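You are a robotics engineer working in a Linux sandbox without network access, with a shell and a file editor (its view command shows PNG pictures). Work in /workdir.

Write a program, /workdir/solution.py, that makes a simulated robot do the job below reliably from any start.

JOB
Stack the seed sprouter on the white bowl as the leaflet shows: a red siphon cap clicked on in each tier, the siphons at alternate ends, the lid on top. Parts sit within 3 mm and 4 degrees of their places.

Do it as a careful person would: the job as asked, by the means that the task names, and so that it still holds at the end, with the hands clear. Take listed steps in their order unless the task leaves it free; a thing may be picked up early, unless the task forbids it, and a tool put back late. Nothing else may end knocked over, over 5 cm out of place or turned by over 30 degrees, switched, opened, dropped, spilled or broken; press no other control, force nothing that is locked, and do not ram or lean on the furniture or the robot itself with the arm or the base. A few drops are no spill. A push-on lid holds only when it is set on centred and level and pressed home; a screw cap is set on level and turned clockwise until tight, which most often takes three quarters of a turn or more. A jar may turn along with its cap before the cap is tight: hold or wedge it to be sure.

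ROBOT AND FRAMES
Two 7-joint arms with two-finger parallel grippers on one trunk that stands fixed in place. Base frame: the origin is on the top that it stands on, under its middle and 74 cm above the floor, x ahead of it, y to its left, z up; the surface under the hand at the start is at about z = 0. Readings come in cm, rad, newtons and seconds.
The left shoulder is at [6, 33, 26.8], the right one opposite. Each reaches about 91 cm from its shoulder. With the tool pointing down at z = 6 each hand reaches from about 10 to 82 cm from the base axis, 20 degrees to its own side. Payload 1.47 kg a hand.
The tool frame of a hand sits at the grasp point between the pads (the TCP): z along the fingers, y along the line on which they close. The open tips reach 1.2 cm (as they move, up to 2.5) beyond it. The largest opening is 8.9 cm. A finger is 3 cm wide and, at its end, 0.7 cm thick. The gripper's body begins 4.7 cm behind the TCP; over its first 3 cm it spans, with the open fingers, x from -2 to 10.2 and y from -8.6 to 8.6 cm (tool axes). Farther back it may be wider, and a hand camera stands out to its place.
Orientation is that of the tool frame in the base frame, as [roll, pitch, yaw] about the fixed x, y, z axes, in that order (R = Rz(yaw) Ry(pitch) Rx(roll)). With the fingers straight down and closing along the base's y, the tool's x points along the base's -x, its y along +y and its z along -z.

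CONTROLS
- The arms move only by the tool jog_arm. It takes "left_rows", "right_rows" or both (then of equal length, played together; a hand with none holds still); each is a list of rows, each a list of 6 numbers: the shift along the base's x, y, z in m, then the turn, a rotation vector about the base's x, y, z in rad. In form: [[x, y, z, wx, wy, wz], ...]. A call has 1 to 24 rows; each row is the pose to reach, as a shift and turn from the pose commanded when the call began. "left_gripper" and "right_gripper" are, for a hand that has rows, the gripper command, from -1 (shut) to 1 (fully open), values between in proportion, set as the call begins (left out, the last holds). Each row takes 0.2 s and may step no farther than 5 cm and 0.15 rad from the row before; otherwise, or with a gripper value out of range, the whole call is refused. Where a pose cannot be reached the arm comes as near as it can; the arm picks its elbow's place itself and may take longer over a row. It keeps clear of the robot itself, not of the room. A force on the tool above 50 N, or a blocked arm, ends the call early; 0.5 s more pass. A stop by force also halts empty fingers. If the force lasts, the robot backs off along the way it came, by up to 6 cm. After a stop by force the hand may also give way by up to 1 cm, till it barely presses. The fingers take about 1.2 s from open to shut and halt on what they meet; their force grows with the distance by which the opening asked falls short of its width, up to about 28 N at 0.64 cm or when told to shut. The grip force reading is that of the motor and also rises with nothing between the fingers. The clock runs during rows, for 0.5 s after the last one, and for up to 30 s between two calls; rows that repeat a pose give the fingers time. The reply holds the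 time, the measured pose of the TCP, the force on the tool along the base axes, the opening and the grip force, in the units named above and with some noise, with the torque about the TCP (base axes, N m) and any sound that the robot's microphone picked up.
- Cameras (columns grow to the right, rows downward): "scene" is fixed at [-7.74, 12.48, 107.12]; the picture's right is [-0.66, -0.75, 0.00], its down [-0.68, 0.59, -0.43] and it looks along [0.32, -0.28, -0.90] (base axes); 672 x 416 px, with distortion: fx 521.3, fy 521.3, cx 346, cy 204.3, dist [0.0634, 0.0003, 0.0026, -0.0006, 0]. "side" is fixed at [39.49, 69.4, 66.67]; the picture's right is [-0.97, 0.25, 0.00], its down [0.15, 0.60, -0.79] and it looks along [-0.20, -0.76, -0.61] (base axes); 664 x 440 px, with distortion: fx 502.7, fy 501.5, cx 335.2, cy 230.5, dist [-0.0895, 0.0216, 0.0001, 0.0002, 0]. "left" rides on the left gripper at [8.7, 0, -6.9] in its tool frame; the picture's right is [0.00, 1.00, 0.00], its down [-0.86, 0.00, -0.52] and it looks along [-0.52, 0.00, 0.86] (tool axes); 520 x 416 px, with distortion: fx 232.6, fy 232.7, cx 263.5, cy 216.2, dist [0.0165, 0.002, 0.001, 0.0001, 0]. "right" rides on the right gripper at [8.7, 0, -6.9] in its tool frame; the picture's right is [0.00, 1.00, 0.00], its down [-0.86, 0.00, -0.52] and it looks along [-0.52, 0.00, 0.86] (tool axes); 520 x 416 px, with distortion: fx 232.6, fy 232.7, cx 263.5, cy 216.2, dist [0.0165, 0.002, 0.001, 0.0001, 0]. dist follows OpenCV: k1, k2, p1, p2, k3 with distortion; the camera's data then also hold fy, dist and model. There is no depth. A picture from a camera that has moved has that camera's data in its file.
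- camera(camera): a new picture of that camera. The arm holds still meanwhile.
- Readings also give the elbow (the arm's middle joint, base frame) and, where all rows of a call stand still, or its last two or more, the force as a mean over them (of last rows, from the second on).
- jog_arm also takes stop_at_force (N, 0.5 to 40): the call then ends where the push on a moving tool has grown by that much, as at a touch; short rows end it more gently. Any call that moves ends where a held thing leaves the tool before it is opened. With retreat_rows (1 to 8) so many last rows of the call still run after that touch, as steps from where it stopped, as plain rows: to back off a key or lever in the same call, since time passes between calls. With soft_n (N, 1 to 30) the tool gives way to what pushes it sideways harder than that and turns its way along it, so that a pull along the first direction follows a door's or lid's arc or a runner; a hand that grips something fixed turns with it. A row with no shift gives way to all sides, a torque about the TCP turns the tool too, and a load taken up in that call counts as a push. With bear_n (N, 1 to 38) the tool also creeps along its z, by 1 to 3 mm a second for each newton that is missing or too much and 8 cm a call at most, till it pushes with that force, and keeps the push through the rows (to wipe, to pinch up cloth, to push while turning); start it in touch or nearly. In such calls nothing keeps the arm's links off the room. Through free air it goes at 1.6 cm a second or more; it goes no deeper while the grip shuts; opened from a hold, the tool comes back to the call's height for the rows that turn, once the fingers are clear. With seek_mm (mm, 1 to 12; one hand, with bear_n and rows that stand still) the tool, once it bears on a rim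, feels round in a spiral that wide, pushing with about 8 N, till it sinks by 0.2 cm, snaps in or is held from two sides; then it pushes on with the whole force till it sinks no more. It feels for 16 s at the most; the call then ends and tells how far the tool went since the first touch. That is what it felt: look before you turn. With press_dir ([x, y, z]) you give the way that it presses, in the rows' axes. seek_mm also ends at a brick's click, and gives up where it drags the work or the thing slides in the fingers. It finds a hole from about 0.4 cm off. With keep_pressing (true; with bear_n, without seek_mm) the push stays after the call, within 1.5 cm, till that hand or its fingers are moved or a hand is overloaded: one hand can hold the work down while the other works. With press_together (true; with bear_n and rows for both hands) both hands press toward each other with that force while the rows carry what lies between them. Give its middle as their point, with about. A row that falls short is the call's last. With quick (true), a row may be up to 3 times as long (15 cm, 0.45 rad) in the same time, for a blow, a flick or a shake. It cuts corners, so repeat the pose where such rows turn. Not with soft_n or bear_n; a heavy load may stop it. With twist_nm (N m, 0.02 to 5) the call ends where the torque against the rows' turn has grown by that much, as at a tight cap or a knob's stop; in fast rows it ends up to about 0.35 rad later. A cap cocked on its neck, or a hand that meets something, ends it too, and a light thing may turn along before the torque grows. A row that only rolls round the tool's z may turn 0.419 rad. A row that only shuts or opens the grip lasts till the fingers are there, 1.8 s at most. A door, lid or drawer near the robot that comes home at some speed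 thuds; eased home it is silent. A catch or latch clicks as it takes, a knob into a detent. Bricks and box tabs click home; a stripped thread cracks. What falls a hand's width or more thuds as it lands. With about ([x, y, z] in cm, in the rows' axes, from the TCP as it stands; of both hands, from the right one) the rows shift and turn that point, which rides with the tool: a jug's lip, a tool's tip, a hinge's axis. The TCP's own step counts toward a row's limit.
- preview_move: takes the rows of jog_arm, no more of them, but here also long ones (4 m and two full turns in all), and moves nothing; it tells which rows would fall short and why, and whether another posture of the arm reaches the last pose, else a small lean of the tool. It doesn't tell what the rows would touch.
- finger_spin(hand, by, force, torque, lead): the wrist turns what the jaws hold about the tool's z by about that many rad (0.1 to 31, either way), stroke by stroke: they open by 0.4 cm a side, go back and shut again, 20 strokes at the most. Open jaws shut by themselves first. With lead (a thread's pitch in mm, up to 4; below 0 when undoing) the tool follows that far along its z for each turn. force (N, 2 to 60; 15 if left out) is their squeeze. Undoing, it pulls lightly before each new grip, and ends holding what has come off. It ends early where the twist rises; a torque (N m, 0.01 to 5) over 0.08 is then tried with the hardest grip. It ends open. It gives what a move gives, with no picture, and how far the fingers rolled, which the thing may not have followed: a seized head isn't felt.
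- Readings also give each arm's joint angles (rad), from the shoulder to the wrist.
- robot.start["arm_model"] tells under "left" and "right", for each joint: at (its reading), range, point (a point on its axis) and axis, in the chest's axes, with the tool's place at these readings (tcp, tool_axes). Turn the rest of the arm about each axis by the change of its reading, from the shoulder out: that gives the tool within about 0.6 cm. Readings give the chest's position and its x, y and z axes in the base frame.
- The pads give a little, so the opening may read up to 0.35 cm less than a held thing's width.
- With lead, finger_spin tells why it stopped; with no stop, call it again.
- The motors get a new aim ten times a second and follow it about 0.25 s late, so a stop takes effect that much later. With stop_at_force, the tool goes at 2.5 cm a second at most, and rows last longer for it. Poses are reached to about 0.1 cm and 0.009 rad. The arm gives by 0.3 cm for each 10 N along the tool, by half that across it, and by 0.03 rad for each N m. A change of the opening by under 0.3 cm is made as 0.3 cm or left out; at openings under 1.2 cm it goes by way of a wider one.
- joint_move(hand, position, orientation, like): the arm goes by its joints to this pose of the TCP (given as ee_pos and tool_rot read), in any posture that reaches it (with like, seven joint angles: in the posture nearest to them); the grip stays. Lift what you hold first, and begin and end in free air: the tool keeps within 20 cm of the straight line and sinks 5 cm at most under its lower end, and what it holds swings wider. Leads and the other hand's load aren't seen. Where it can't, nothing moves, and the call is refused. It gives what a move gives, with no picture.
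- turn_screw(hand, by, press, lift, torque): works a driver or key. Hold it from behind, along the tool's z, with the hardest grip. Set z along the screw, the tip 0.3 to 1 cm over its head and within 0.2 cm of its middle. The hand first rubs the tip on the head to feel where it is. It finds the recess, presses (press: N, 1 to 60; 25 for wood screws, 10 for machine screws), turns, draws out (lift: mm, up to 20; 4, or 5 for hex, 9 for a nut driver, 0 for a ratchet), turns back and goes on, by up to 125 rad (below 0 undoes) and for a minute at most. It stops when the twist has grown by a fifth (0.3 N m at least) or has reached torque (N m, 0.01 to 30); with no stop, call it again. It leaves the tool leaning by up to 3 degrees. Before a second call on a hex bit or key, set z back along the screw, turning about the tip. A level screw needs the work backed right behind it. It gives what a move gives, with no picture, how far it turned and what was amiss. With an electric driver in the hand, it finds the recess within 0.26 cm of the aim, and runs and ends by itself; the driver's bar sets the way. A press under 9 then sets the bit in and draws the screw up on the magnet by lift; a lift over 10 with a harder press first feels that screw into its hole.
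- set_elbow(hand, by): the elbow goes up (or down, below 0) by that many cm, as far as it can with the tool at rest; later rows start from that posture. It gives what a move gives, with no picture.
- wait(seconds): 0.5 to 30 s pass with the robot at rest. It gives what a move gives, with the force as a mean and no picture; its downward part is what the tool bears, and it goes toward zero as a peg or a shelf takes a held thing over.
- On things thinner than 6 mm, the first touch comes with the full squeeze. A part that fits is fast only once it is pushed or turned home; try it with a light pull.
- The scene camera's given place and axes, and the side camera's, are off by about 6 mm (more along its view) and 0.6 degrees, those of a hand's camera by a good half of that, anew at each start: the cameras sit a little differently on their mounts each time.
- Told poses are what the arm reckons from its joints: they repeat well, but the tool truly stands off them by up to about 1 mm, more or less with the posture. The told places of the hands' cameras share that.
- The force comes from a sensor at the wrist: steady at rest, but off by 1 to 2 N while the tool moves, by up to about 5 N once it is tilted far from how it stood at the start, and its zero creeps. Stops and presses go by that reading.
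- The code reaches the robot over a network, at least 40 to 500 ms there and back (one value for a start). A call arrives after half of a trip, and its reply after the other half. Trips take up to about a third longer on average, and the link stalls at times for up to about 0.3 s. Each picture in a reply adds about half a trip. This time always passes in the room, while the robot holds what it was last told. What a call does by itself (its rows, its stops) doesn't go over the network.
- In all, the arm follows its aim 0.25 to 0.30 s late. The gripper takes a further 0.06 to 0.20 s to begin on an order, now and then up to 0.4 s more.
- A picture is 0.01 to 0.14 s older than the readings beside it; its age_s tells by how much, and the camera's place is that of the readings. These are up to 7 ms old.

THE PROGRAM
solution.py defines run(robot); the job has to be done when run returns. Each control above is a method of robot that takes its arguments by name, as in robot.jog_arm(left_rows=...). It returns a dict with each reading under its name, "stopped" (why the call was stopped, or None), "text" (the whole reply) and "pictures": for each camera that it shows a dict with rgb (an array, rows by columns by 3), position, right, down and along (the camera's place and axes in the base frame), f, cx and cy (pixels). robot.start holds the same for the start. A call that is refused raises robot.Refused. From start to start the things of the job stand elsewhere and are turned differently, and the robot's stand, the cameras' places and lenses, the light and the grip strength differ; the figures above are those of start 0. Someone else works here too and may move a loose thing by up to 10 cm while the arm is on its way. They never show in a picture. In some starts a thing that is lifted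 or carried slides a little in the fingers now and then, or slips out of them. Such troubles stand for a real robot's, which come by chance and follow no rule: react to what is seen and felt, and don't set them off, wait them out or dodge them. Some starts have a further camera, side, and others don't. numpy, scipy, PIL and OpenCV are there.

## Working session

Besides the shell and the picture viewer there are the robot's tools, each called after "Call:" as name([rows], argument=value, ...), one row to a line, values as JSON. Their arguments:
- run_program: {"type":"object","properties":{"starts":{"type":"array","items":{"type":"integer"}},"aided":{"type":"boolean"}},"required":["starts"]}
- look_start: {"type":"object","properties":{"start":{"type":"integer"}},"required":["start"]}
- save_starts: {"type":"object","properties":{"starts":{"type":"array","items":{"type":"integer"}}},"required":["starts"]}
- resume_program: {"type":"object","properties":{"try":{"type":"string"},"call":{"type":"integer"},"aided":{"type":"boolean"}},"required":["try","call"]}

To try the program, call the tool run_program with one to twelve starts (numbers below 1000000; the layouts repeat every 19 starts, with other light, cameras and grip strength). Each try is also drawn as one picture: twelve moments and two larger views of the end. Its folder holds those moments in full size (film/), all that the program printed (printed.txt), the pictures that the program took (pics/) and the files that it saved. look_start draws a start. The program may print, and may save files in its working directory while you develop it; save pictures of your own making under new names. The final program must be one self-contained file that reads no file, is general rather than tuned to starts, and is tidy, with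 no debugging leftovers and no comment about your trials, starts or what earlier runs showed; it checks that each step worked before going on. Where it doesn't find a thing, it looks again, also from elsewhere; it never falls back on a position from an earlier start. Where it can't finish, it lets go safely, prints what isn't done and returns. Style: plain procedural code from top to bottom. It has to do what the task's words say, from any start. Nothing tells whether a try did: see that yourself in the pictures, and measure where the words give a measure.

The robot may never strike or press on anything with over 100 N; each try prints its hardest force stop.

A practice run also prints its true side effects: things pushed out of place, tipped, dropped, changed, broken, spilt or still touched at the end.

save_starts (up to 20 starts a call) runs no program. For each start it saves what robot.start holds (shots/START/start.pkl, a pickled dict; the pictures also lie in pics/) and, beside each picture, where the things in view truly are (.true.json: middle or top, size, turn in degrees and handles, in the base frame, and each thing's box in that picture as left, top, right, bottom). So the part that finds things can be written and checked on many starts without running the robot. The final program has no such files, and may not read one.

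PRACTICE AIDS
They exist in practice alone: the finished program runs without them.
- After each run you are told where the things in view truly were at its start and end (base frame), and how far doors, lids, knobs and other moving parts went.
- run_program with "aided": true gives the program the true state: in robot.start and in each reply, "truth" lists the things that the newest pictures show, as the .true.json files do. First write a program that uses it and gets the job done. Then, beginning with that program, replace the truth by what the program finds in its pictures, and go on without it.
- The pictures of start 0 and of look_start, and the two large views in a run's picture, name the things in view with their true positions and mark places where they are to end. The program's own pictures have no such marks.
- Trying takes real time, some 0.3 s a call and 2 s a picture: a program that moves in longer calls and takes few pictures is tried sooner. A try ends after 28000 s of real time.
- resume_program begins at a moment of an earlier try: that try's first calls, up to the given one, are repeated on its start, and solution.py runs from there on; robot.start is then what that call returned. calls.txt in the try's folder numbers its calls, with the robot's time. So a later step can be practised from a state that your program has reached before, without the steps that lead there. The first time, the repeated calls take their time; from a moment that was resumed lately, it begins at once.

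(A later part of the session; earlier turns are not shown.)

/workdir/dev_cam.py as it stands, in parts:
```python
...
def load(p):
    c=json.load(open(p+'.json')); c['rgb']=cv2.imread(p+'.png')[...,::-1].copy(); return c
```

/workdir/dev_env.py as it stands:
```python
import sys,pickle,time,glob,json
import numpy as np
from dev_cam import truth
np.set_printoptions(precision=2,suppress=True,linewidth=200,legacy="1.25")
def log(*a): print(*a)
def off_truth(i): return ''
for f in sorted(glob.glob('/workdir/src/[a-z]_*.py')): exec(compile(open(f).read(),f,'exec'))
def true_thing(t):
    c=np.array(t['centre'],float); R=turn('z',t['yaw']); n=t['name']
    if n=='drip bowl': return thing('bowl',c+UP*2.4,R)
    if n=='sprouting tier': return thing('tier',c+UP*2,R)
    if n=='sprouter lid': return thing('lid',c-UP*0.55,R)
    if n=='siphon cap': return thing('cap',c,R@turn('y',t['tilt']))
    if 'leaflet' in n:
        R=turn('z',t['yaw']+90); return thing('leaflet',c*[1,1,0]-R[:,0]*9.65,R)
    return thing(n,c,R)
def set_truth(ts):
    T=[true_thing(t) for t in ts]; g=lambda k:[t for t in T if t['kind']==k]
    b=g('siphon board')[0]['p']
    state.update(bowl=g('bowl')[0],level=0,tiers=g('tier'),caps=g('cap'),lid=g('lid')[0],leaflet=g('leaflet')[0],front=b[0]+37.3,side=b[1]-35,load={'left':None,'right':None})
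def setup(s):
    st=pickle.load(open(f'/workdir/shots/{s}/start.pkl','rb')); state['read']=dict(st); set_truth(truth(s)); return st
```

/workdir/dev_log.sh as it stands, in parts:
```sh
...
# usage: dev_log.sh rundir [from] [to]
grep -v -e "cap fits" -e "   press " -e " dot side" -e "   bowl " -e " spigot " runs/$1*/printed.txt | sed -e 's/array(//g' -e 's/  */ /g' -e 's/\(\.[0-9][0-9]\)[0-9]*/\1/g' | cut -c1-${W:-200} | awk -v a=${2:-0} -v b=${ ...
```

Call:
run_program(starts=[23,38,12,2,10,15], aided=true)

```text
start 23: the program ran to its end; ended at 2929 s after 2074 calls; force stops 0; side effects: none; picture: runs/017_start23/film.png
truly, at the start (base frame, cm): drip bowl middle [33.4, 5.2, 2.4], turned 113.0 degrees; sprouting tier middle [37.0, 22.6, 2.9], turned -2.0 degrees; sprouting tier middle [41.7, 40.7, 2.9], turned 73.0 degrees; sprouting tier middle [39.9, -12.8, 2.9], turned 0.0 degrees; sprouter lid middle [42.6, -28.3, 2.4], turned -82.0 degrees; siphon cap middle [27.6, -9.3, 1.8], turned -87.0 degrees; siphon cap middle [29.5, -17.8, 1.8], turned -26.0 degrees; siphon cap middle [23.1, -21.6, 1.1], turned -171.0 degrees; sprouter leaflet middle [62.5, 13.1, 13.3], turned -92.0 degrees; tray board middle [37.3, 29.2, 0.5], turned -92.0 degrees; siphon board middle [36.9, -19.4, 0.5], turned -90.0 degrees
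truly, at the end (base frame, cm): drip bowl middle [41.9, 3.9, 2.4], turned 115.0 degrees; sprouting tier middle [41.9, 3.9, 9.6], turned -65.0 degrees; sprouting tier middle [41.9, 3.9, 13.0], turned 115.0 degrees; sprouting tier middle [41.8, 3.9, 6.2], turned 115.0 degrees; sprouter lid middle [42.6, -28.3, 2.4], turned -82.0 degrees; siphon cap middle [39.8, 8.3, 6.1], turned 113.0 degrees; siphon cap middle [43.9, -0.5, 9.5], turned 123.0 degrees; siphon cap middle [36.8, 22.7, 2.0], turned -169.0 degrees; tray board middle [37.3, 29.2, 0.5], turned -92.0 degrees; siphon board middle [36.9, -19.4, 0.5], turned -90.0 degrees; sprouter leaflet middle [62.5, 13.1, 13.3], turned -92.0 degrees
d 1 facing 0.8 ratio 0.19
[1974 2789s]   cap plan ('right', 6.38, 0, array([0. , 0. , 1.8]), array([-0.,  0.,  1.]), array([ 1.06,  0.71,  0.  ,  1.43, -0.  ,  1.01,  1.77]))
[1978 2794s]    cap from hover [ 0.03 -0.02 -0.01] found 0.98 ERR [ 0.01 -0.    0.05] yaw 0 tilt 180
[1983 2803s]    lowered [-0.06 -0.01 -0.05] [-0.6  0.3  0.2] False
[1984 2804s]    shut 1.68 [-0.6  0.3  0.2] [ 0.04 -0.    1.76]
[1989 2814s]    lowered [-0.01  0.04  0.67] [-0.7  0.   0.6] True
[1989 2814s]   set down 0.07 1.68
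[2000 2826s]    cap fits [(0, 1.0, 0.31), (90, 0.52, 0.65)]
[2000 2826s]    cap [36.9  22.64  2.09] [0. 0. 1.] found 1.0 0.05 ERR [-0.    0.04  0.09] yaw 0 tilt 180
[2000 2826s]    end 1 facing 1.0 ratio 0.09
[2000 2826s]    end 1 facing 0.79 ratio 0.21
[2000 2826s]   cap plan ('right', 6.01, 0, array([0. , 0. , 1.8]), array([0., 0., 1.]), array([ 1.06,  0.7 , -0.  ,  1.43,  0.  ,  1.  ,  1.88]))
[2004 2830s]    cap from hover [ 0.01 -0.04 -0.01] found 0.98 ERR [0.   0.01 0.08] yaw 0 tilt 180
[2006 2836s]    lowered [ 0.01 -0.02  0.06] [-0.7 -0.2  0.5] False
[2007 2838s]    shut 1.68 [-0.8  0.1  0.5] [-0.01 -0.    1.85]
[2012 2847s]    lowered [0.03 0.   0.67] [-1.1  0.3  0.4] True
[2012 2847s]   set down 0.07 1.68
[2023 2859s]    cap fits [(0, 0.96, 0.33), (90, 0.52, 0.64)]
[2023 2859s]    cap [36.92 22.63  2.12] [0. 0. 1.] found 0.96 0.05 ERR [0.02 0.03 0.12] yaw 0 tilt 180
[2023 2859s]    end 1 facing 1.0 ratio 0.09
[2023 2859s]    end 1 facing 0.79 ratio 0.2
[2023 2859s]   cap plan ('right', 6.37, 0, array([0. , 0. , 1.8]), array([-0.,  0.,  1.]), array([ 1.06,  0.7 , -0.  ,  1.43,  0.  ,  1.  ,  1.82]))
[2027 2864s]    cap from hover [ 0.06 -0.04 -0.01] found 1.0 ERR [ 0.08 -0.01  0.11] yaw 0 tilt 180
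[2032 2872s]    lowered [ 0.01 -0.02 -0.01] [-1.1  0.3  0.2] False
[2033 2873s]    shut 1.68 [-1.   0.5 -0.1] [-0.02  0.    1.85]
[2038 2883s]    lowered [-0.02  0.02  0.66] [-1.1  0.2  0.7] True
[2038 2883s]   set down 0.06 1.68
[2046 2892s]    stack [41.86  3.93 14.95] 114.63 shift [ 0.01  0.01 -0.01] found 1.0 0.02 tilt 0.02 ERR [-0.04  0.03 -0.05] yaw -0 tilt 0
[2074 2928s] survey ('lid', array([ 42.4, -28.1,   1.8]), 0.97) ('tier', array([ 42.4, -28.5,   4.9]), 0.57) ('tier', array([41.6,  5.5,  4.9]), 0.47) ('tier', array([58.4, 32.3,  4.9]), 0.41) ('tier', array([62. , 57.9,  4.9]), 0.39) ('tier', array([  6. , -32.9,   4.9]), 0.37) caps [array([36.62, 22.64,  1.5 ])] bowl [41.86  3.93  4.75] -53.5 66.0
Not done: the cap of tier 3, the lid.
cpu 115.0

start 38: the program ran to its end; ended at 1202 s after 856 calls; force stops 0; side effects: none; picture: runs/017_start38/film.png
truly, at the start (base frame, cm): drip bowl middle [23.4, -9.1, 2.4], turned -172.0 degrees; sprouting tier middle [25.7, 9.5, 2.9], turned -138.0 degrees; sprouting tier middle [34.6, 24.0, 2.9], turned -13.0 degrees; sprouting tier middle [29.9, -27.8, 2.9], turned 0.0 degrees; sprouter lid middle [36.8, -45.2, 2.4], turned -164.0 degrees; siphon cap middle [17.7, -28.4, 2.0], turned -90.0 degrees; siphon cap middle [19.0, -32.3, 1.8], turned 22.0 degrees; siphon cap middle [16.7, -36.2, 1.8], turned 101.0 degrees; sprouter leaflet middle [51.9, -10.1, 13.3], turned -93.0 degrees; siphon board middle [26.9, -34.4, 0.5], turned -90.0 degrees; tray board middle [27.7, 14.5, 0.5], turned -102.0 degrees
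truly, at the end (base frame, cm): drip bowl middle [23.4, -9.1, 2.4], turned -172.0 degrees; sprouting tier middle [23.5, -9.2, 9.6], turned 9.0 degrees; sprouting tier middle [23.4, -9.2, 13.0], turned -171.0 degrees; sprouting tier middle [23.4, -9.2, 6.2], turned -172.0 degrees; sprouter lid middle [36.8, -45.2, 2.4], turned -164.0 degrees; siphon cap middle [18.6, -9.9, 6.1], turned -151.0 degrees; siphon cap middle [28.2, -8.5, 9.5], turned -89.0 degrees; siphon cap middle [16.8, -36.1, 1.7], turned 16.0 degrees; siphon board middle [26.9, -34.4, 0.5], turned -90.0 degrees; sprouter leaflet middle [52.3, -10.1, 13.3], turned -94.0 degrees; tray board middle [27.7, 14.5, 0.5], turned -102.0 degrees
 [ 0.27 -0.96  0.  ] found 0.88 0.03 ERR [-0.08 -0.13  0.06] yaw 0 tilt 90
[785 1102s]    end -1 facing 0.52 ratio 1.08
[788 1106s]    cap fits [(0, 0.28, 0.92), (90, 0.88, 0.32), (67, 0.79, 0.4)]
[788 1106s]    cap [ 16.71 -36.24   1.78] [ 0.27 -0.96  0.  ] found 0.88 0.04 ERR [-0.09 -0.14  0.08] yaw 0 tilt 90
[788 1106s]    end -1 facing 0.52 ratio 1.09
[791 1110s]    stack [23.29 -9.3  15.01] -171.33 shift [0.01 0.02 0.02] found 1.0 0.02 tilt 0.03 ERR [-0.11 -0.1   0.01] yaw -0 tilt 0
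[797 1117s] survey ('lid', array([ 36.8, -45.3,   1.8]), 0.99) ('tier', array([ 36.8, -44.9,   4.9]), 0.65) ('tier', array([26. , -8.1,  4.9]), 0.47) ('tier', array([  6. , -32.5,   4.9]), 0.42) ('tier', array([49.6,  9.5,  4.9]), 0.39) ('tier', array([ 6. , 32.7,  4.9]), 0.39) caps [array([ 16.69, -36.33,   1.5 ])] bowl [23.29 -9.3   4.81] -63.5 66.0
[797 1117s] STEP fit_siphon 11 level 3
[806 1132s]    cap fits [(0, 0.52, 0.59), (90, 0.92, 0.28)]
[806 1132s]    cap [ 16.72 -36.2    1.78] [ 0.27 -0.96  0.  ] found 0.92 0.05 ERR [-0.08 -0.1   0.08] yaw 0 tilt 90
[810 1139s]    cap fits [(0, 0.4, 0.76), (90, 0.93, 0.33)]
[810 1139s]    cap [ 16.75 -36.21   1.8 ] [ 0.27 -0.96  0.  ] found 0.93 0.03 ERR [-0.05 -0.11  0.1 ] yaw 0 tilt 90
[810 1139s]    end -1 facing 0.52 ratio 1.11
[816 1148s]    cap fits [(0, 0.35, 0.71), (90, 0.96, 0.32)]
[816 1148s]    cap [ 16.75 -36.23   1.78] [ 0.27 -0.96  0.  ] found 0.96 0.03 ERR [-0.05 -0.13  0.08] yaw 0 tilt 90
[816 1148s]    end -1 facing 0.52 ratio 1.11
[819 1151s]    cap fits [(0, 0.4, 0.8), (90, 0.9, 0.36)]
[819 1151s]    cap [ 16.75 -36.23   1.77] [ 0.27 -0.96  0.  ] found 0.9 0.03 ERR [-0.05 -0.13  0.07] yaw 0 tilt 90
[819 1151s]    end -1 facing 0.52 ratio 1.11
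[822 1155s]    cap fits [(0, 0.32, 0.79), (90, 0.88, 0.32), (67, 0.8, 0.41)]
[822 1155s]    cap [ 16.74 -36.24   1.8 ] [ 0.27 -0.96  0.  ] found 0.88 0.04 ERR [-0.06 -0.14  0.1 ] yaw 0 tilt 90
[822 1155s]    end -1 facing 0.53 ratio 1.11
[825 1159s]    stack [23.33 -9.29 15.  ] -171.36 shift [ 0.04  0.01 -0.01] found 1.0 0.02 tilt 0.03 ERR [-0.07 -0.09 -0.  ] yaw -0 tilt 0
[856 1202s] survey ('lid', array([ 36.8, -45.3,   1.8]), 0.98) ('tier', array([ 36.4, -45.3,   4.9]), 0.59) ('tier', array([23.2, -8.9,  4.9]), 0.45) ('tier', array([49.6,  9.5,  4.9]), 0.39) ('tier', array([ 48. , -28.1,   4.9]), 0.39) ('tier', array([  6. , -32.5,   4.9]), 0.36) caps [array([ 16.63, -36.13,   1.5 ])] bowl [23.33 -9.29  4.8 ] -63.5 66.0
Not done: the cap of tier 3, the lid.
cpu 60.9

start 12: the program ran to its end; ended at 754 s after 482 calls; force stops 0; side effects: none; picture: runs/017_start12/film.png
truly, at the start (base frame, cm): drip bowl middle [32.6, 0.1, 2.4], turned 150.0 degrees; sprouting tier middle [35.0, 16.1, 2.9], turned -3.0 degrees; sprouting tier middle [39.1, 31.6, 2.9], turned -92.0 degrees; sprouting tier middle [35.2, -16.0, 2.9], turned 173.0 degrees; sprouter lid middle [34.9, -31.0, 2.4], turned 0.0 degrees; siphon cap middle [22.7, -18.4, 2.0], turned -90.0 degrees; siphon cap middle [22.7, -24.4, 2.0], turned -90.0 degrees; siphon cap middle [19.0, -27.5, 1.2], turned -170.0 degrees; siphon board middle [31.9, -24.4, 0.5], turned -90.0 degrees; sprouter leaflet middle [56.4, 0.1, 13.3], turned -90.0 degrees; tray board middle [35.4, 22.7, 0.5], turned -93.0 degrees
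truly, at the end (base frame, cm): drip bowl middle [32.6, 0.1, 2.4], turned 150.0 degrees; sprouting tier middle [32.7, 0.0, 9.6], turned -30.0 degrees; sprouting tier middle [32.8, 0.0, 13.0], turned 150.0 degrees; sprouting tier middle [32.7, 0.0, 6.2], turned 150.0 degrees; sprouter lid middle [32.9, -0.1, 15.9], turned -30.0 degrees; siphon cap middle [28.5, 2.4, 6.1], turned -116.0 degrees; siphon cap middle [36.9, -2.4, 9.5], turned -112.0 degrees; siphon cap middle [28.7, 2.4, 12.9], turned 145.0 degrees; siphon board middle [31.9, -24.4, 0.5], turned -90.0 degrees; tray board middle [35.4, 22.7, 0.5], turned -93.0 degrees
array([ 0.03, -0.24, -0.  ,  2.71, -0.  ,  0.67, -1.8 ]))
[401 629s]    cap from hover [-0.03  0.02 -0.01] found 1.0 ERR [ 0.02 -0.   -0.04] yaw 0 tilt 0
[406 639s]    lowered [-0.02 -0.02  0.  ] [ 0.6  0.7 -0.8] False
[407 640s]    shut 1.68 [ 0.7  0.6 -0.6] [-0.01  0.    2.32]
[412 648s]    stack [32.8  -0.11 15.  ] 150.12 shift [ 0.02 -0.02  0.  ] found 1.0 0.02 tilt 0.02 ERR [ 0.   -0.01  0.  ] yaw 0 tilt 0
[418 654s]    cap in hand [-0.05  0.01 -0.04] found 1.0 ERR [-0.07  0.03 -0.08] yaw 0 tilt 0
[423 663s]    lowered [-0.02  0.04  0.49] [0.4 0.6 0.2] True
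[423 663s]   cap touch [-0.02  0.04  0.09] [0.4 0.6 0.2]
[429 670s]    stack [32.78 -0.07 15.01] 149.97 shift [-0.02  0.03  0.01] found 1.0 0.02 tilt 0.04 ERR [-0.02 -0.07  0.01] yaw -0 tilt 0
[429 670s]   cap in tier [ 4.58 -0.02 -1.8 ] 3.18
[435 680s]    lowered [-0.04 -0.01  0.63] [ 0.5  0.6 -0.2] True
[436 682s]    press [28.56  2.32 16.56] [-0.1  1.6  3.4] 
[437 683s]    press [28.58  2.33 16.55] [-1.1  2.   7. ] 
[438 684s]    press [28.57  2.31 16.53] [-0.8  3.3 10.5] 
[439 685s]    press [28.57  2.3  16.52] [-1.4  3.1 13.8] 
[440 685s]    HEARD ['heard: snap'] snap
[440 686s]    press [28.52  2.33 16.42] [-2.   2.5 14.3] snap
[446 696s]    stack [32.76 -0.03 14.99] 150.0 shift [-0.02  0.04 -0.02] found 1.0 0.02 tilt 0.01 ERR [-0.04 -0.03 -0.01] yaw -0 tilt 0
[446 696s]   cap in tier [ 4.81  0.01 -1.8 ] 2.42
[446 696s] STEP close_lid 0 level 3
[451 705s]    lid [ 34.87 -30.99   1.74] 0.1 tilt 0.5 shift [ 0.07 -0.09 -0.06] found 1.0 0.04 ERR [-0.03  0.02 -0.11] yaw 0 tilt 0
[451 705s]   grip ('right', 0.4780366341478157, array([-0.  ,  0.  ,  2.85]), array([ 0.07, -0.42,  0.  ,  2.84, -0.01,  0.73, -1.49]))
[455 711s]    lid [ 34.9  -31.     1.77] 0.07 tilt 0.49 shift [ 0.03 -0.01  0.03] found 1.0 0.04 ERR [ 0.    0.   -0.08] yaw 0 tilt 0
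[460 720s]    lowered [0.07 0.01 0.01] [-0.1 -0.3  0.8] False
[461 722s]    shut 2.36 [-0.2 -0.6  0.4] [ 0.01 -0.    2.84]
[466 729s]    stack [32.83 -0.09 14.93] 150.18 shift [ 0.06 -0.05 -0.06] found 1.0 0.03 tilt 0.02 ERR [ 0.03 -0.09 -0.07] yaw 0 tilt 0
[472 737s]    in hand [-0.    0.02  2.88] shift [-0.01  0.02  0.04] turn [ 0.01 -0.33  0.02] found 0.93 0.04 ERR [ 0.02 -0.07 -0.08] yaw 0 tilt 0
[474 742s]    lowered [ 0.04 -0.01  0.4 ] [-0.3 -0.4  1.1] True
[474 742s]   nest -0.0 [0.03, -0.06, 0.03]
[480 750s]   on stack lid [-0.06 -0.01  0.04] yaw 0.04 tilt 0.66 found 0.87 0.04 ERR [-0.02  0.01 -0.08] yaw -180 tilt 0
The sprouter is stacked.
cpu 14.8

start 2: the program ran to its end; ended at 3154 s after 2079 calls; force stops 0; side effects: none; picture: runs/017_start2/film.png
truly, at the start (base frame, cm): drip bowl middle [40.4, -4.9, 2.4], turned 72.0 degrees; sprouting tier middle [36.6, 13.7, 2.9], turned 0.0 degrees; sprouting tier middle [32.2, 28.8, 2.9], turned 46.0 degrees; sprouting tier middle [39.9, -22.8, 2.9], turned 0.0 degrees; sprouter lid middle [43.1, -39.7, 2.4], turned 108.0 degrees; siphon cap middle [29.3, -24.1, 1.8], turned 12.0 degrees; siphon cap middle [28.1, -32.3, 1.8], turned -153.0 degrees; siphon cap middle [22.8, -35.8, 1.1], turned -156.0 degrees; siphon board middle [36.9, -29.4, 0.5], turned -90.0 degrees; sprouter leaflet middle [62.0, -8.0, 13.3], turned -88.0 degrees; tray board middle [36.6, 20.3, 0.5], turned -90.0 degrees
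truly, at the end (base frame, cm): drip bowl middle [40.4, -4.9, 2.4], turned 72.0 degrees; sprouting tier middle [40.5, -5.0, 9.6], turned -108.0 degrees; sprouting tier middle [40.5, -5.0, 13.0], turned 73.0 degrees; sprouting tier middle [40.5, -4.9, 6.2], turned 72.0 degrees; sprouter lid middle [43.1, -39.7, 2.4], turned 108.0 degrees; siphon cap middle [41.9, -0.3, 6.1], turned -109.0 degrees; siphon cap middle [39.0, -9.6, 9.5], turned 76.0 degrees; siphon cap middle [36.6, 13.8, 2.0], turned -101.0 degrees; siphon board middle [36.9, -29.4, 0.5], turned -90.0 degrees; tray board middle [36.6, 20.3, 0.5], turned -89.0 degrees
 1 facing 0.8 ratio 0.21
[1970 2987s]   cap plan ('right', 6.33, 0, array([0. , 0. , 1.8]), array([-0.,  0.,  1.]), array([ 0.99,  0.45, -0.  ,  1.84,  0.  ,  0.85,  1.89]))
[1974 2993s]    cap from hover [ 0.05 -0.04 -0.01] found 1.0 ERR [ 0.04 -0.03  0.11] yaw 0 tilt 180
[1979 3001s]    lowered [-0.01  0.03  0.05] [-0.5  0.  -0.6] False
[1980 3003s]    shut 1.68 [-0.6  0.  -0.5] [0.03 0.   1.84]
[1985 3013s]    lowered [0.01 0.07 0.75] [-0.3  0.2 -0.2] True
[1985 3013s]   set down 0.15 1.68
[1996 3026s]    cap fits [(0, 1.0, 0.22), (90, 0.53, 0.57)]
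[1996 3026s]    cap [36.59 13.9   2.08] [0. 0. 1.] found 1.0 0.05 ERR [-0.01 -0.    0.08] yaw 0 tilt 180
[1996 3026s]    end 1 facing 1.0 ratio 0.08
[1996 3026s]    end 1 facing 0.79 ratio 0.18
[1996 3026s]   cap plan ('right', 6.33, 0, array([0. , 0. , 1.8]), array([-0.,  0.,  1.]), array([ 0.99,  0.46, -0.  ,  1.84,  0.  ,  0.85,  1.89]))
[2000 3031s]    cap from hover [ 0.03 -0.05 -0.01] found 0.98 ERR [ 0.02 -0.05  0.07] yaw 0 tilt 180
[2005 3040s]    lowered [ 0.01 -0.05  0.05] [-0.4 -0.1 -0.5] False
[2006 3042s]    shut 1.68 [-0.4  0.  -0.5] [-0.03 -0.    1.86]
[2011 3052s]    lowered [0.04 0.01 0.71] [-0.7 -0.1 -0.4] True
[2011 3052s]   set down 0.11 1.68
[2022 3064s]    cap fits [(0, 1.0, 0.25), (90, 0.54, 0.59)]
[2022 3064s]    cap [36.6  13.76  2.07] [0. 0. 1.] found 1.0 0.05 ERR [ 0.   -0.04  0.07] yaw 0 tilt 180
[2022 3064s]    end 1 facing 1.0 ratio 0.07
[2022 3064s]    end 1 facing 0.8 ratio 0.19
[2022 3064s]   cap plan ('right', 6.33, 0, array([0. , 0. , 1.8]), array([-0.,  0.,  1.]), array([ 0.99,  0.45, -0.  ,  1.84,  0.  ,  0.84,  1.91]))
[2026 3070s]    cap from hover [ 0.04 -0.03 -0.01] found 1.0 ERR [ 0.04 -0.07  0.06] yaw 0 tilt 180
[2029 3077s]    lowered [-0.03  0.    0.01] [-0.5  0.1 -0.7] False
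[2030 3079s]    shut 1.68 [-0.6  0.2 -0.6] [ 0.02 -0.    1.82]
[2035 3089s]    lowered [-0.03  0.02  0.73] [-0.5 -0.1 -0.3] True
[2035 3089s]   set down 0.13 1.68
[2043 3099s]    stack [40.46 -5.04 14.97] 72.7 shift [ 0.    0.01 -0.  ] found 1.0 0.02 tilt 0.01 ERR [-0.04 -0.05 -0.03] yaw -0 tilt 0
[2079 3154s] survey ('lid', array([ 43.2, -39.7,   1.8]), 0.99) ('tier', array([ 42.8, -39.7,   4.9]), 0.58) ('tier', array([41.2, -2.9,  4.9]), 0.48) ('tier', array([ 56. , -24.1,   4.9]), 0.38) ('tier', array([  6. , -32.9,   4.9]), 0.36) ('tier', array([54.8,  7.9,  4.9]), 0.36) caps [array([36.02, 15.45,  1.5 ])] bowl [40.46 -5.04  4.77] -61.5 55.0
Not done: the cap of tier 3, the lid.
cpu 119.0

start 10: the program ran to its end; ended at 976 s after 663 calls; force stops 0; side effects: none; picture: runs/017_start10/film.png
truly, at the start (base frame, cm): drip bowl middle [23.8, 5.0, 2.4], turned 103.0 degrees; sprouting tier middle [28.6, 21.7, 2.9], turned 4.0 degrees; sprouting tier middle [27.6, 34.8, 2.9], turned 4.0 degrees; sprouting tier middle [29.9, -12.6, 2.9], turned -2.0 degrees; sprouter lid middle [32.1, -32.5, 2.3], turned 163.0 degrees; siphon cap middle [17.7, -12.8, 2.0], turned -92.0 degrees; siphon cap middle [18.1, -20.7, 1.8], turned -111.0 degrees; siphon cap middle [10.3, -23.3, 0.9], turned -70.0 degrees; sprouter leaflet middle [51.4, 7.0, 13.3], turned -87.0 degrees; siphon board middle [26.7, -19.1, 0.5], turned -92.0 degrees; tray board middle [28.1, 28.2, 0.5], turned -86.0 degrees
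truly, at the end (base frame, cm): drip bowl middle [23.8, 5.0, 2.4], turned 103.0 degrees; sprouting tier middle [23.7, 5.1, 9.6], turned -77.0 degrees; sprouting tier middle [27.6, 34.8, 2.9], turned 4.0 degrees; sprouting tier middle [23.8, 5.1, 6.2], turned 103.0 degrees; sprouter lid middle [32.1, -32.5, 2.3], turned 163.0 degrees; siphon cap middle [22.7, 9.8, 6.1], turned -168.0 degrees; siphon cap middle [18.2, -20.9, 1.7], turned -61.0 degrees; siphon cap middle [10.3, -23.3, 0.9], turned -70.0 degrees; tray board middle [28.1, 28.2, 0.5], turned -86.0 degrees; siphon board middle [26.7, -19.1, 0.5], turned -92.0 degrees; sprouter leaflet middle [51.9, 6.6, 13.3], turned -88.0 degrees
 tilt 90
[584 864s]    cap fits [(0, 0.36, 0.68), (90, 0.94, 0.31), (58, 0.85, 0.38)]
[584 864s]    cap [ 10.39 -23.33   0.96] [ 0.34 -0.94  0.  ] found 0.94 0.05 ERR [ 0.09 -0.03  0.06] yaw 0 tilt 90
[593 880s]    cap fits [(0, 0.41, 0.68), (90, 0.98, 0.26), (57, 0.97, 0.31)]
[593 880s]    cap [ 10.37 -23.33   0.99] [ 0.35 -0.94  0.  ] found 0.98 0.06 ERR [ 0.07 -0.03  0.09] yaw 0 tilt 90
[597 885s]    cap fits [(0, 0.24, 0.97), (90, 0.92, 0.36), (67, 0.84, 0.45)]
[597 885s]    cap [ 10.35 -23.27   0.95] [-0.35  0.94  0.  ] found 0.92 0.04 ERR [0.05 0.03 0.05] yaw 0 tilt 90
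[601 890s]    stack [23.77  5.07 11.65] -77.18 shift [0.03 0.03 0.01] found 0.97 0.02 tilt 0.05 ERR [ 0.07 -0.03  0.05] yaw -0 tilt 0
[607 898s] survey ('lid', array([ 32. , -32.3,   1.8]), 0.98) ('tier', array([27.6, 34.9,  4.9]), 0.64) ('tier', array([ 32.4, -31.5,   4.9]), 0.5) ('tier', array([  6. , -32.7,   4.9]), 0.44) ('tier', array([22. ,  8.1,  4.9]), 0.43) ('tier', array([47.6, 25.7,  4.9]), 0.4) caps [array([ 18.15, -20.86,   1.5 ]), array([ 10.84, -23.39,   1.5 ])] bowl [23.77  5.07  4.85] -52.5 65.0
[607 898s] STEP fit_siphon 11 level 2
[616 911s]    cap fits [(0, 0.38, 0.61), (90, 0.95, 0.25), (56, 0.95, 0.34)]
[616 911s]    cap [ 10.37 -23.34   0.97] [ 0.34 -0.94  0.  ] found 0.95 0.05 ERR [ 0.07 -0.04  0.07] yaw 0 tilt 90
[619 915s]    cap fits [(0, 0.35, 0.71), (90, 0.94, 0.27), (59, 0.83, 0.37)]
[619 915s]    cap [ 10.37 -23.34   0.96] [ 0.34 -0.94  0.  ] found 0.94 0.05 ERR [ 0.07 -0.04  0.06] yaw 0 tilt 90
[628 930s]    cap fits [(0, 0.4, 0.69), (90, 1.0, 0.27), (56, 0.98, 0.31)]
[628 930s]    cap [ 10.38 -23.31   1.02] [ 0.35 -0.94  0.  ] found 1.0 0.05 ERR [ 0.08 -0.01  0.12] yaw 0 tilt 90
[632 936s]    cap fits [(0, 0.32, 0.88), (90, 0.97, 0.33), (64, 0.88, 0.43)]
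[632 936s]    cap [ 10.36 -23.31   0.97] [ 0.36 -0.93  0.  ] found 0.97 0.04 ERR [ 0.06 -0.01  0.07] yaw 0 tilt 90
[636 940s]    stack [23.76  5.03 11.64] -77.07 shift [-0.01 -0.04 -0.01] found 0.97 0.02 tilt 0.05 ERR [ 0.06 -0.06  0.04] yaw -0 tilt 0
[663 976s] survey ('lid', array([ 32. , -32.3,   1.8]), 0.96) ('tier', array([27.6, 34.9,  4.9]), 0.76) ('tier', array([23.2,  6.5,  4.9]), 0.46) ('tier', array([ 32. , -32.3,   4.9]), 0.42) ('tier', array([48. , 25.7,  4.9]), 0.41) ('tier', array([  6. , -32.7,   4.9]), 0.38) caps [array([ 10.59, -23.57,   1.5 ]), array([ 18.18, -20.91,   1.5 ])] bowl [23.76  5.03  4.84] -52.5 65.0
Not done: the cap of tier 2, tier 3, the cap of tier 3, the lid.
cpu 54.0

start 15: the program ran to its end; ended at 1412 s after 848 calls; force stops 0; side effects: none; picture: runs/017_start15/film.png
truly, at the start (base frame, cm): drip bowl middle [29.4, 4.6, 2.4], turned -94.0 degrees; sprouting tier middle [27.5, 20.8, 2.9], turned -177.0 degrees; sprouting tier middle [27.9, 41.4, 2.9], turned 46.0 degrees; sprouting tier middle [34.1, -13.6, 2.9], turned -7.0 degrees; sprouter lid middle [34.5, -29.4, 2.4], turned -30.0 degrees; siphon cap middle [23.0, -7.8, 1.8], turned -33.0 degrees; siphon cap middle [22.9, -15.8, 1.8], turned -128.0 degrees; siphon cap middle [17.1, -21.2, 0.9], turned -83.0 degrees; sprouter leaflet middle [57.8, 3.6, 13.3], turned -89.0 degrees; tray board middle [29.9, 31.1, 0.5], turned -88.0 degrees; siphon board middle [30.4, -19.8, 0.5], turned -97.0 degrees
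truly, at the end (base frame, cm): drip bowl middle [29.4, 4.6, 2.4], turned -94.0 degrees; sprouting tier middle [29.5, 4.7, 9.6], turned 86.0 degrees; sprouting tier middle [29.4, 4.7, 13.0], turned -94.0 degrees; sprouting tier middle [29.4, 4.7, 6.2], turned -94.0 degrees; sprouter lid middle [34.5, -29.4, 2.4], turned -30.0 degrees; siphon cap middle [29.1, -0.1, 6.1], turned 70.0 degrees; siphon cap middle [29.8, 9.5, 9.5], turned 101.0 degrees; siphon cap middle [17.1, -21.2, 0.9], turned -83.0 degrees; tray board middle [29.9, 31.1, 0.5], turned -88.0 degrees; siphon board middle [30.4, -19.8, 0.5], turned -97.0 degrees
   4.9]), 0.42) ('tier', array([51.6, 19.5,  4.9]), 0.39) ('tier', array([ 52. , -12.9,   4.9]), 0.38) caps [array([ 17.4 , -21.27,   1.5 ])] bowl [29.4   4.7   4.78] -53.5 64.0
[793 1322s] STEP fit_siphon 11 level 3
[801 1335s]    cap fits [(0, 0.52, 0.65), (90, 0.93, 0.31)]
[801 1335s]    cap [ 17.07 -21.18   0.78] [-0.13  0.99  0.  ] found 0.93 0.05 ERR [-0.03  0.02 -0.12] yaw 0 tilt 90
[801 1335s]    end 1 facing 0.47 ratio 1.11
[805 1341s]    cap fits [(0, 0.34, 0.82), (90, 0.94, 0.4)]
[805 1341s]    cap [ 17.05 -21.21   0.88] [ 0.14 -0.99  0.  ] found 0.94 0.03 ERR [-0.05 -0.01 -0.02] yaw 0 tilt 90
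[805 1341s]    end -1 facing 0.48 ratio 0.92
[805 1341s]    end 1 facing 0.5 ratio 1.41
[808 1347s]    cap fits [(0, 0.32, 0.82), (90, 0.93, 0.34)]
[808 1347s]    cap [ 17.04 -21.21   0.87] [ 0.13 -0.99  0.  ] found 0.93 0.03 ERR [-0.06 -0.01 -0.03] yaw 0 tilt 90
[808 1347s]    end -1 facing 0.47 ratio 0.95
[808 1347s]    end 1 facing 0.5 ratio 1.46
[808 1347s]    end -1 facing 0.41 ratio 0.85
[811 1353s]    cap fits [(0, 0.38, 0.72), (90, 0.88, 0.39)]
[811 1353s]    cap [ 17.04 -21.19   0.87] [ 0.13 -0.99  0.  ] found 0.88 0.03 ERR [-0.06  0.01 -0.03] yaw 0 tilt 90
[811 1353s]    end -1 facing 0.47 ratio 0.98
[811 1353s]    end 1 facing 0.5 ratio 1.43
[811 1353s]    end -1 facing 0.41 ratio 0.88
[815 1361s]    cap fits [(0, 0.47, 0.72), (90, 0.93, 0.33), (59, 0.7, 0.54)]
[815 1361s]    cap [ 17.05 -21.19   0.9 ] [ 0.12 -0.99  0.  ] found 0.93 0.04 ERR [-0.05  0.01  0.  ] yaw 0 tilt 90
[815 1361s]    end -1 facing 0.47 ratio 0.95
[815 1361s]    end 1 facing 0.5 ratio 1.45
[815 1361s]    end -1 facing 0.41 ratio 0.86
[818 1368s]    cap fits [(0, 0.41, 0.7), (90, 0.9, 0.29), (71, 0.69, 0.5)]
[818 1368s]    cap [ 17.06 -21.21   0.91] [ 0.13 -0.99  0.  ] found 0.9 0.03 ERR [-0.04 -0.01  0.01] yaw 0 tilt 90
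[818 1368s]    end -1 facing 0.47 ratio 0.9
[818 1368s]    end 1 facing 0.5 ratio 1.45
[818 1368s]    end -1 facing 0.41 ratio 0.84
[821 1372s]    stack [29.42  4.71 15.01] -94.05 shift [0.02 0.01 0.02] found 1.0 0.02 tilt 0.03 ERR [0.02 0.01 0.01] yaw -0 tilt 0
[848 1411s] survey ('lid', array([ 34.4, -29.3,   1.8]), 0.97) ('tier', array([30. ,  6.3,  4.9]), 0.46) ('tier', array([  6. , -32.9,   4.9]), 0.4) ('tier', array([51.6, 19.5,  4.9]), 0.39) ('tier', array([ 34.8, -28.9,   4.9]), 0.38) ('tier', array([ 52. , -12.1,   4.9]), 0.37) caps [array([ 17.16, -21.51,   1.5 ])] bowl [29.42  4.71  4.81] -53.5 64.0
Not done: the cap of tier 3, the lid.
cpu 56.6
```

```bash
cd /workdir && ls runs | tail -8 && for s in 23 38 12 2 10 15; do echo "== $s"; grep -E "STOPPED|REFUSED|NO PATH|OFF POSTURE|Traceback|HEARD|seek|nest|cap touch" runs/017_start$s/printed.txt | sed -e 's/array(//g' -e 's/  */ /g' | cut -c1-200 | head -24; done
```

```text
015_start5
016_start5
017_start10
017_start12
017_start15
017_start2
017_start23
017_start38
== 23
[90 124s] nest -0.08 [0.05, 0.11, -0.03]
[162 229s] cap touch [ 0.03 -0.01 0.17] [ 0.1 -0.4 0.9]
[180 249s] HEARD ['heard: snap'] snap
[215 299s] nest 0.01 [0.09, -0.08, -0.01]
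[284 394s] cap touch [0. 0.03 0.22] [0. 0. 1.1]
[303 416s] HEARD ['heard: snap'] snap
[337 463s] nest 0.03 [0.1, 0.05, 0.01]
== 38
[76 112s] nest 0.03 [-0.01, 0.07, -0.01]
[117 169s] STOPPED joint_move stopped (left hand): the arm was blocked (hand on something outside); the commanded pose is now the measured one
[157 225s] cap touch [-0.01 -0.04 0.13] [-0.3 -0.2 0.9]
[177 248s] HEARD ['heard: snap'] snap
[211 300s] nest -0.04 [0.03, 0.0, -0.03]
[318 450s] cap touch [ 0.01 -0.03 0.06] [-0.6 -0.6 0.6]
[335 469s] HEARD ['heard: snap'] snap
[369 517s] nest -0.01 [0.05, -0.03, -0.02]
== 12
[79 124s] nest -0.03 [0.0, -0.07, -0.01]
[148 230s] cap touch [-0.04 -0.03 0.05] [0. 0.4 0. ]
[167 255s] HEARD ['heard: snap'] snap
[198 305s] nest 0.03 [-0.06, -0.09, 0.02]
[234 358s] cap touch [ 0.01 -0.04 0.06] [ 0.1 0.6 -0.1]
[249 379s] HEARD ['heard: snap'] snap
[324 501s] nest -0.04 [0.0, 0.12, 0.01]
[423 663s] cap touch [-0.02 0.04 0.09] [0.4 0.6 0.2]
[440 685s] HEARD ['heard: snap'] snap
[474 742s] nest -0.0 [0.03, -0.06, 0.03]
== 2
[75 115s] nest -0.01 [-0.1, 0.03, 0.0]
[150 230s] cap touch [-0.01 -0.02 0.22] [-0.3 -0.2 0.6]
[166 250s] HEARD ['heard: snap'] snap
[202 304s] nest 0.0 [-0.02, 0.06, 0.03]
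[292 444s] cap touch [ 0.04 -0.01 0.2 ] [-0.2 0.1 0.9]
[310 466s] HEARD ['heard: snap'] snap
[345 521s] nest 0.0 [-0.06, 0.0, 0.01]
[595 902s] OFF POSTURE left [ 0.14 -0.02 0.05 2.47 0.63 0.99 -2.34] [ 0.46 -0.01 -0.27 2.47 0.62 0.99 -2.33]
== 10
[79 113s] nest -0.05 [-0.08, 0.01, -0.01]
[123 174s] cap touch [0.03 0.02 0.11] [ 0.4 -0.6 0.5]
[143 197s] HEARD ['heard: snap'] snap
[174 247s] nest -0.0 [0.08, 0.04, 0.0]
[299 438s] REFUSED right [ 1.01 -0.48 0.44 2.15 -0.2 1.6 1.76] [ 0.43 -0.76 0.32 2.82 -1.55 1.81 2.38]
[301 439s] REFUSED right [ 0.71 -0.62 0.39 2.49 -0.87 1.7 2.07] [ 0.43 -0.76 0.32 2.82 -1.55 1.81 2.38]
[306 445s] STOPPED joint_move stopped (right hand): the arm was blocked (upper arm on something outside); the commanded pose is now the measured one
[309 450s] NO PATH right [ 2.57 -0.72 -0.28 2.96 -0.55 1.37 2.65] [ 0.26 -0.55 0.55 2.81 0.09 1.33 2.72]
[309 450s] NO PATH right [ 2.57 -0.72 -0.28 2.96 -0.55 1.37 2.65] [ 1.51 0.05 -0.04 2.12 -0.52 1.26 2.23]
[309 450s] NO PATH right [ 2.57 -0.72 -0.28 2.96 -0.55 1.37 2.65] [ 1.4 -0.27 0.08 2.36 -0.6 1.08 1.77]
== 15
[78 128s] nest -0.06 [0.01, -0.03, -0.01]
[149 246s] cap touch [0.03 0.04 0.1 ] [-0.3 0.4 0. ]
[167 270s] HEARD ['heard: snap'] snap
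[207 338s] nest -0.07 [0.03, 0.05, 0.01]
[311 510s] cap touch [0.04 0.01 0.11] [-0.3 0.7 0.4]
[325 530s] HEARD ['heard: snap'] snap
[359 590s] nest 0.0 [-0.09, 0.16, -0.02]
```

```bash
cd /workdir && cat > dev_leaf.py <<'EOF'
from dev_tape import *
for name in sys.argv[1:]:
    d=glob.glob(f'runs/{name}')[0]; tape=pickle.load(open(d+'/tape.pkl','rb')); last={}
    print('==',name)
    for n,(call_,kw,r) in enumerate(tape):
        if isinstance(r,str): continue
        for t in r.get('truth') or []:
            if t['name'] in ('sprouter leaflet','tray board','siphon board','drip bowl'):
                now=np.r_[t['centre'],t['yaw']]
                if t['name'] in last and (np.abs(now-last[t['name']][1])>[0.15,0.15,0.15,1.5]).any():
                    print('  ',t['name'],'between',last[t['name']][0],'and',n,last[t['name']][1],'->',now)
                    last[t['name']]=(n,now)
                elif t['name'] in last: last[t['name']]=(n,last[t['name']][1]) if call_=='camera' else last[t['name']]
                else: last[t['name']]=(n,now)
EOF
python dev_leaf.py 017_start38 017_start10 017_start23 017_start12 017_start2 017_start15
```

```text
== 017_start38
   sprouter leaflet between 516 and 518 [ 51.9 -10.1  13.3 -93. ] -> [ 52.1 -10.   13.3 -94. ]
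   sprouter leaflet between 518 and 522 [ 52.1 -10.   13.3 -94. ] -> [ 52.3 -10.1  13.3 -94. ]
== 017_start10
   sprouter leaflet between 315 and 324 [ 51.4   7.   13.3 -87. ] -> [ 51.9   6.6  13.3 -88. ]
== 017_start23
   drip bowl between 9 and 11 [ 33.4   5.2   2.4 113. ] -> [ 39.4   4.2   2.4 116. ]
   drip bowl between 11 and 12 [ 39.4   4.2   2.4 116. ] -> [ 41.9   3.9   2.4 115. ]
== 017_start12
== 017_start2
== 017_start15
```

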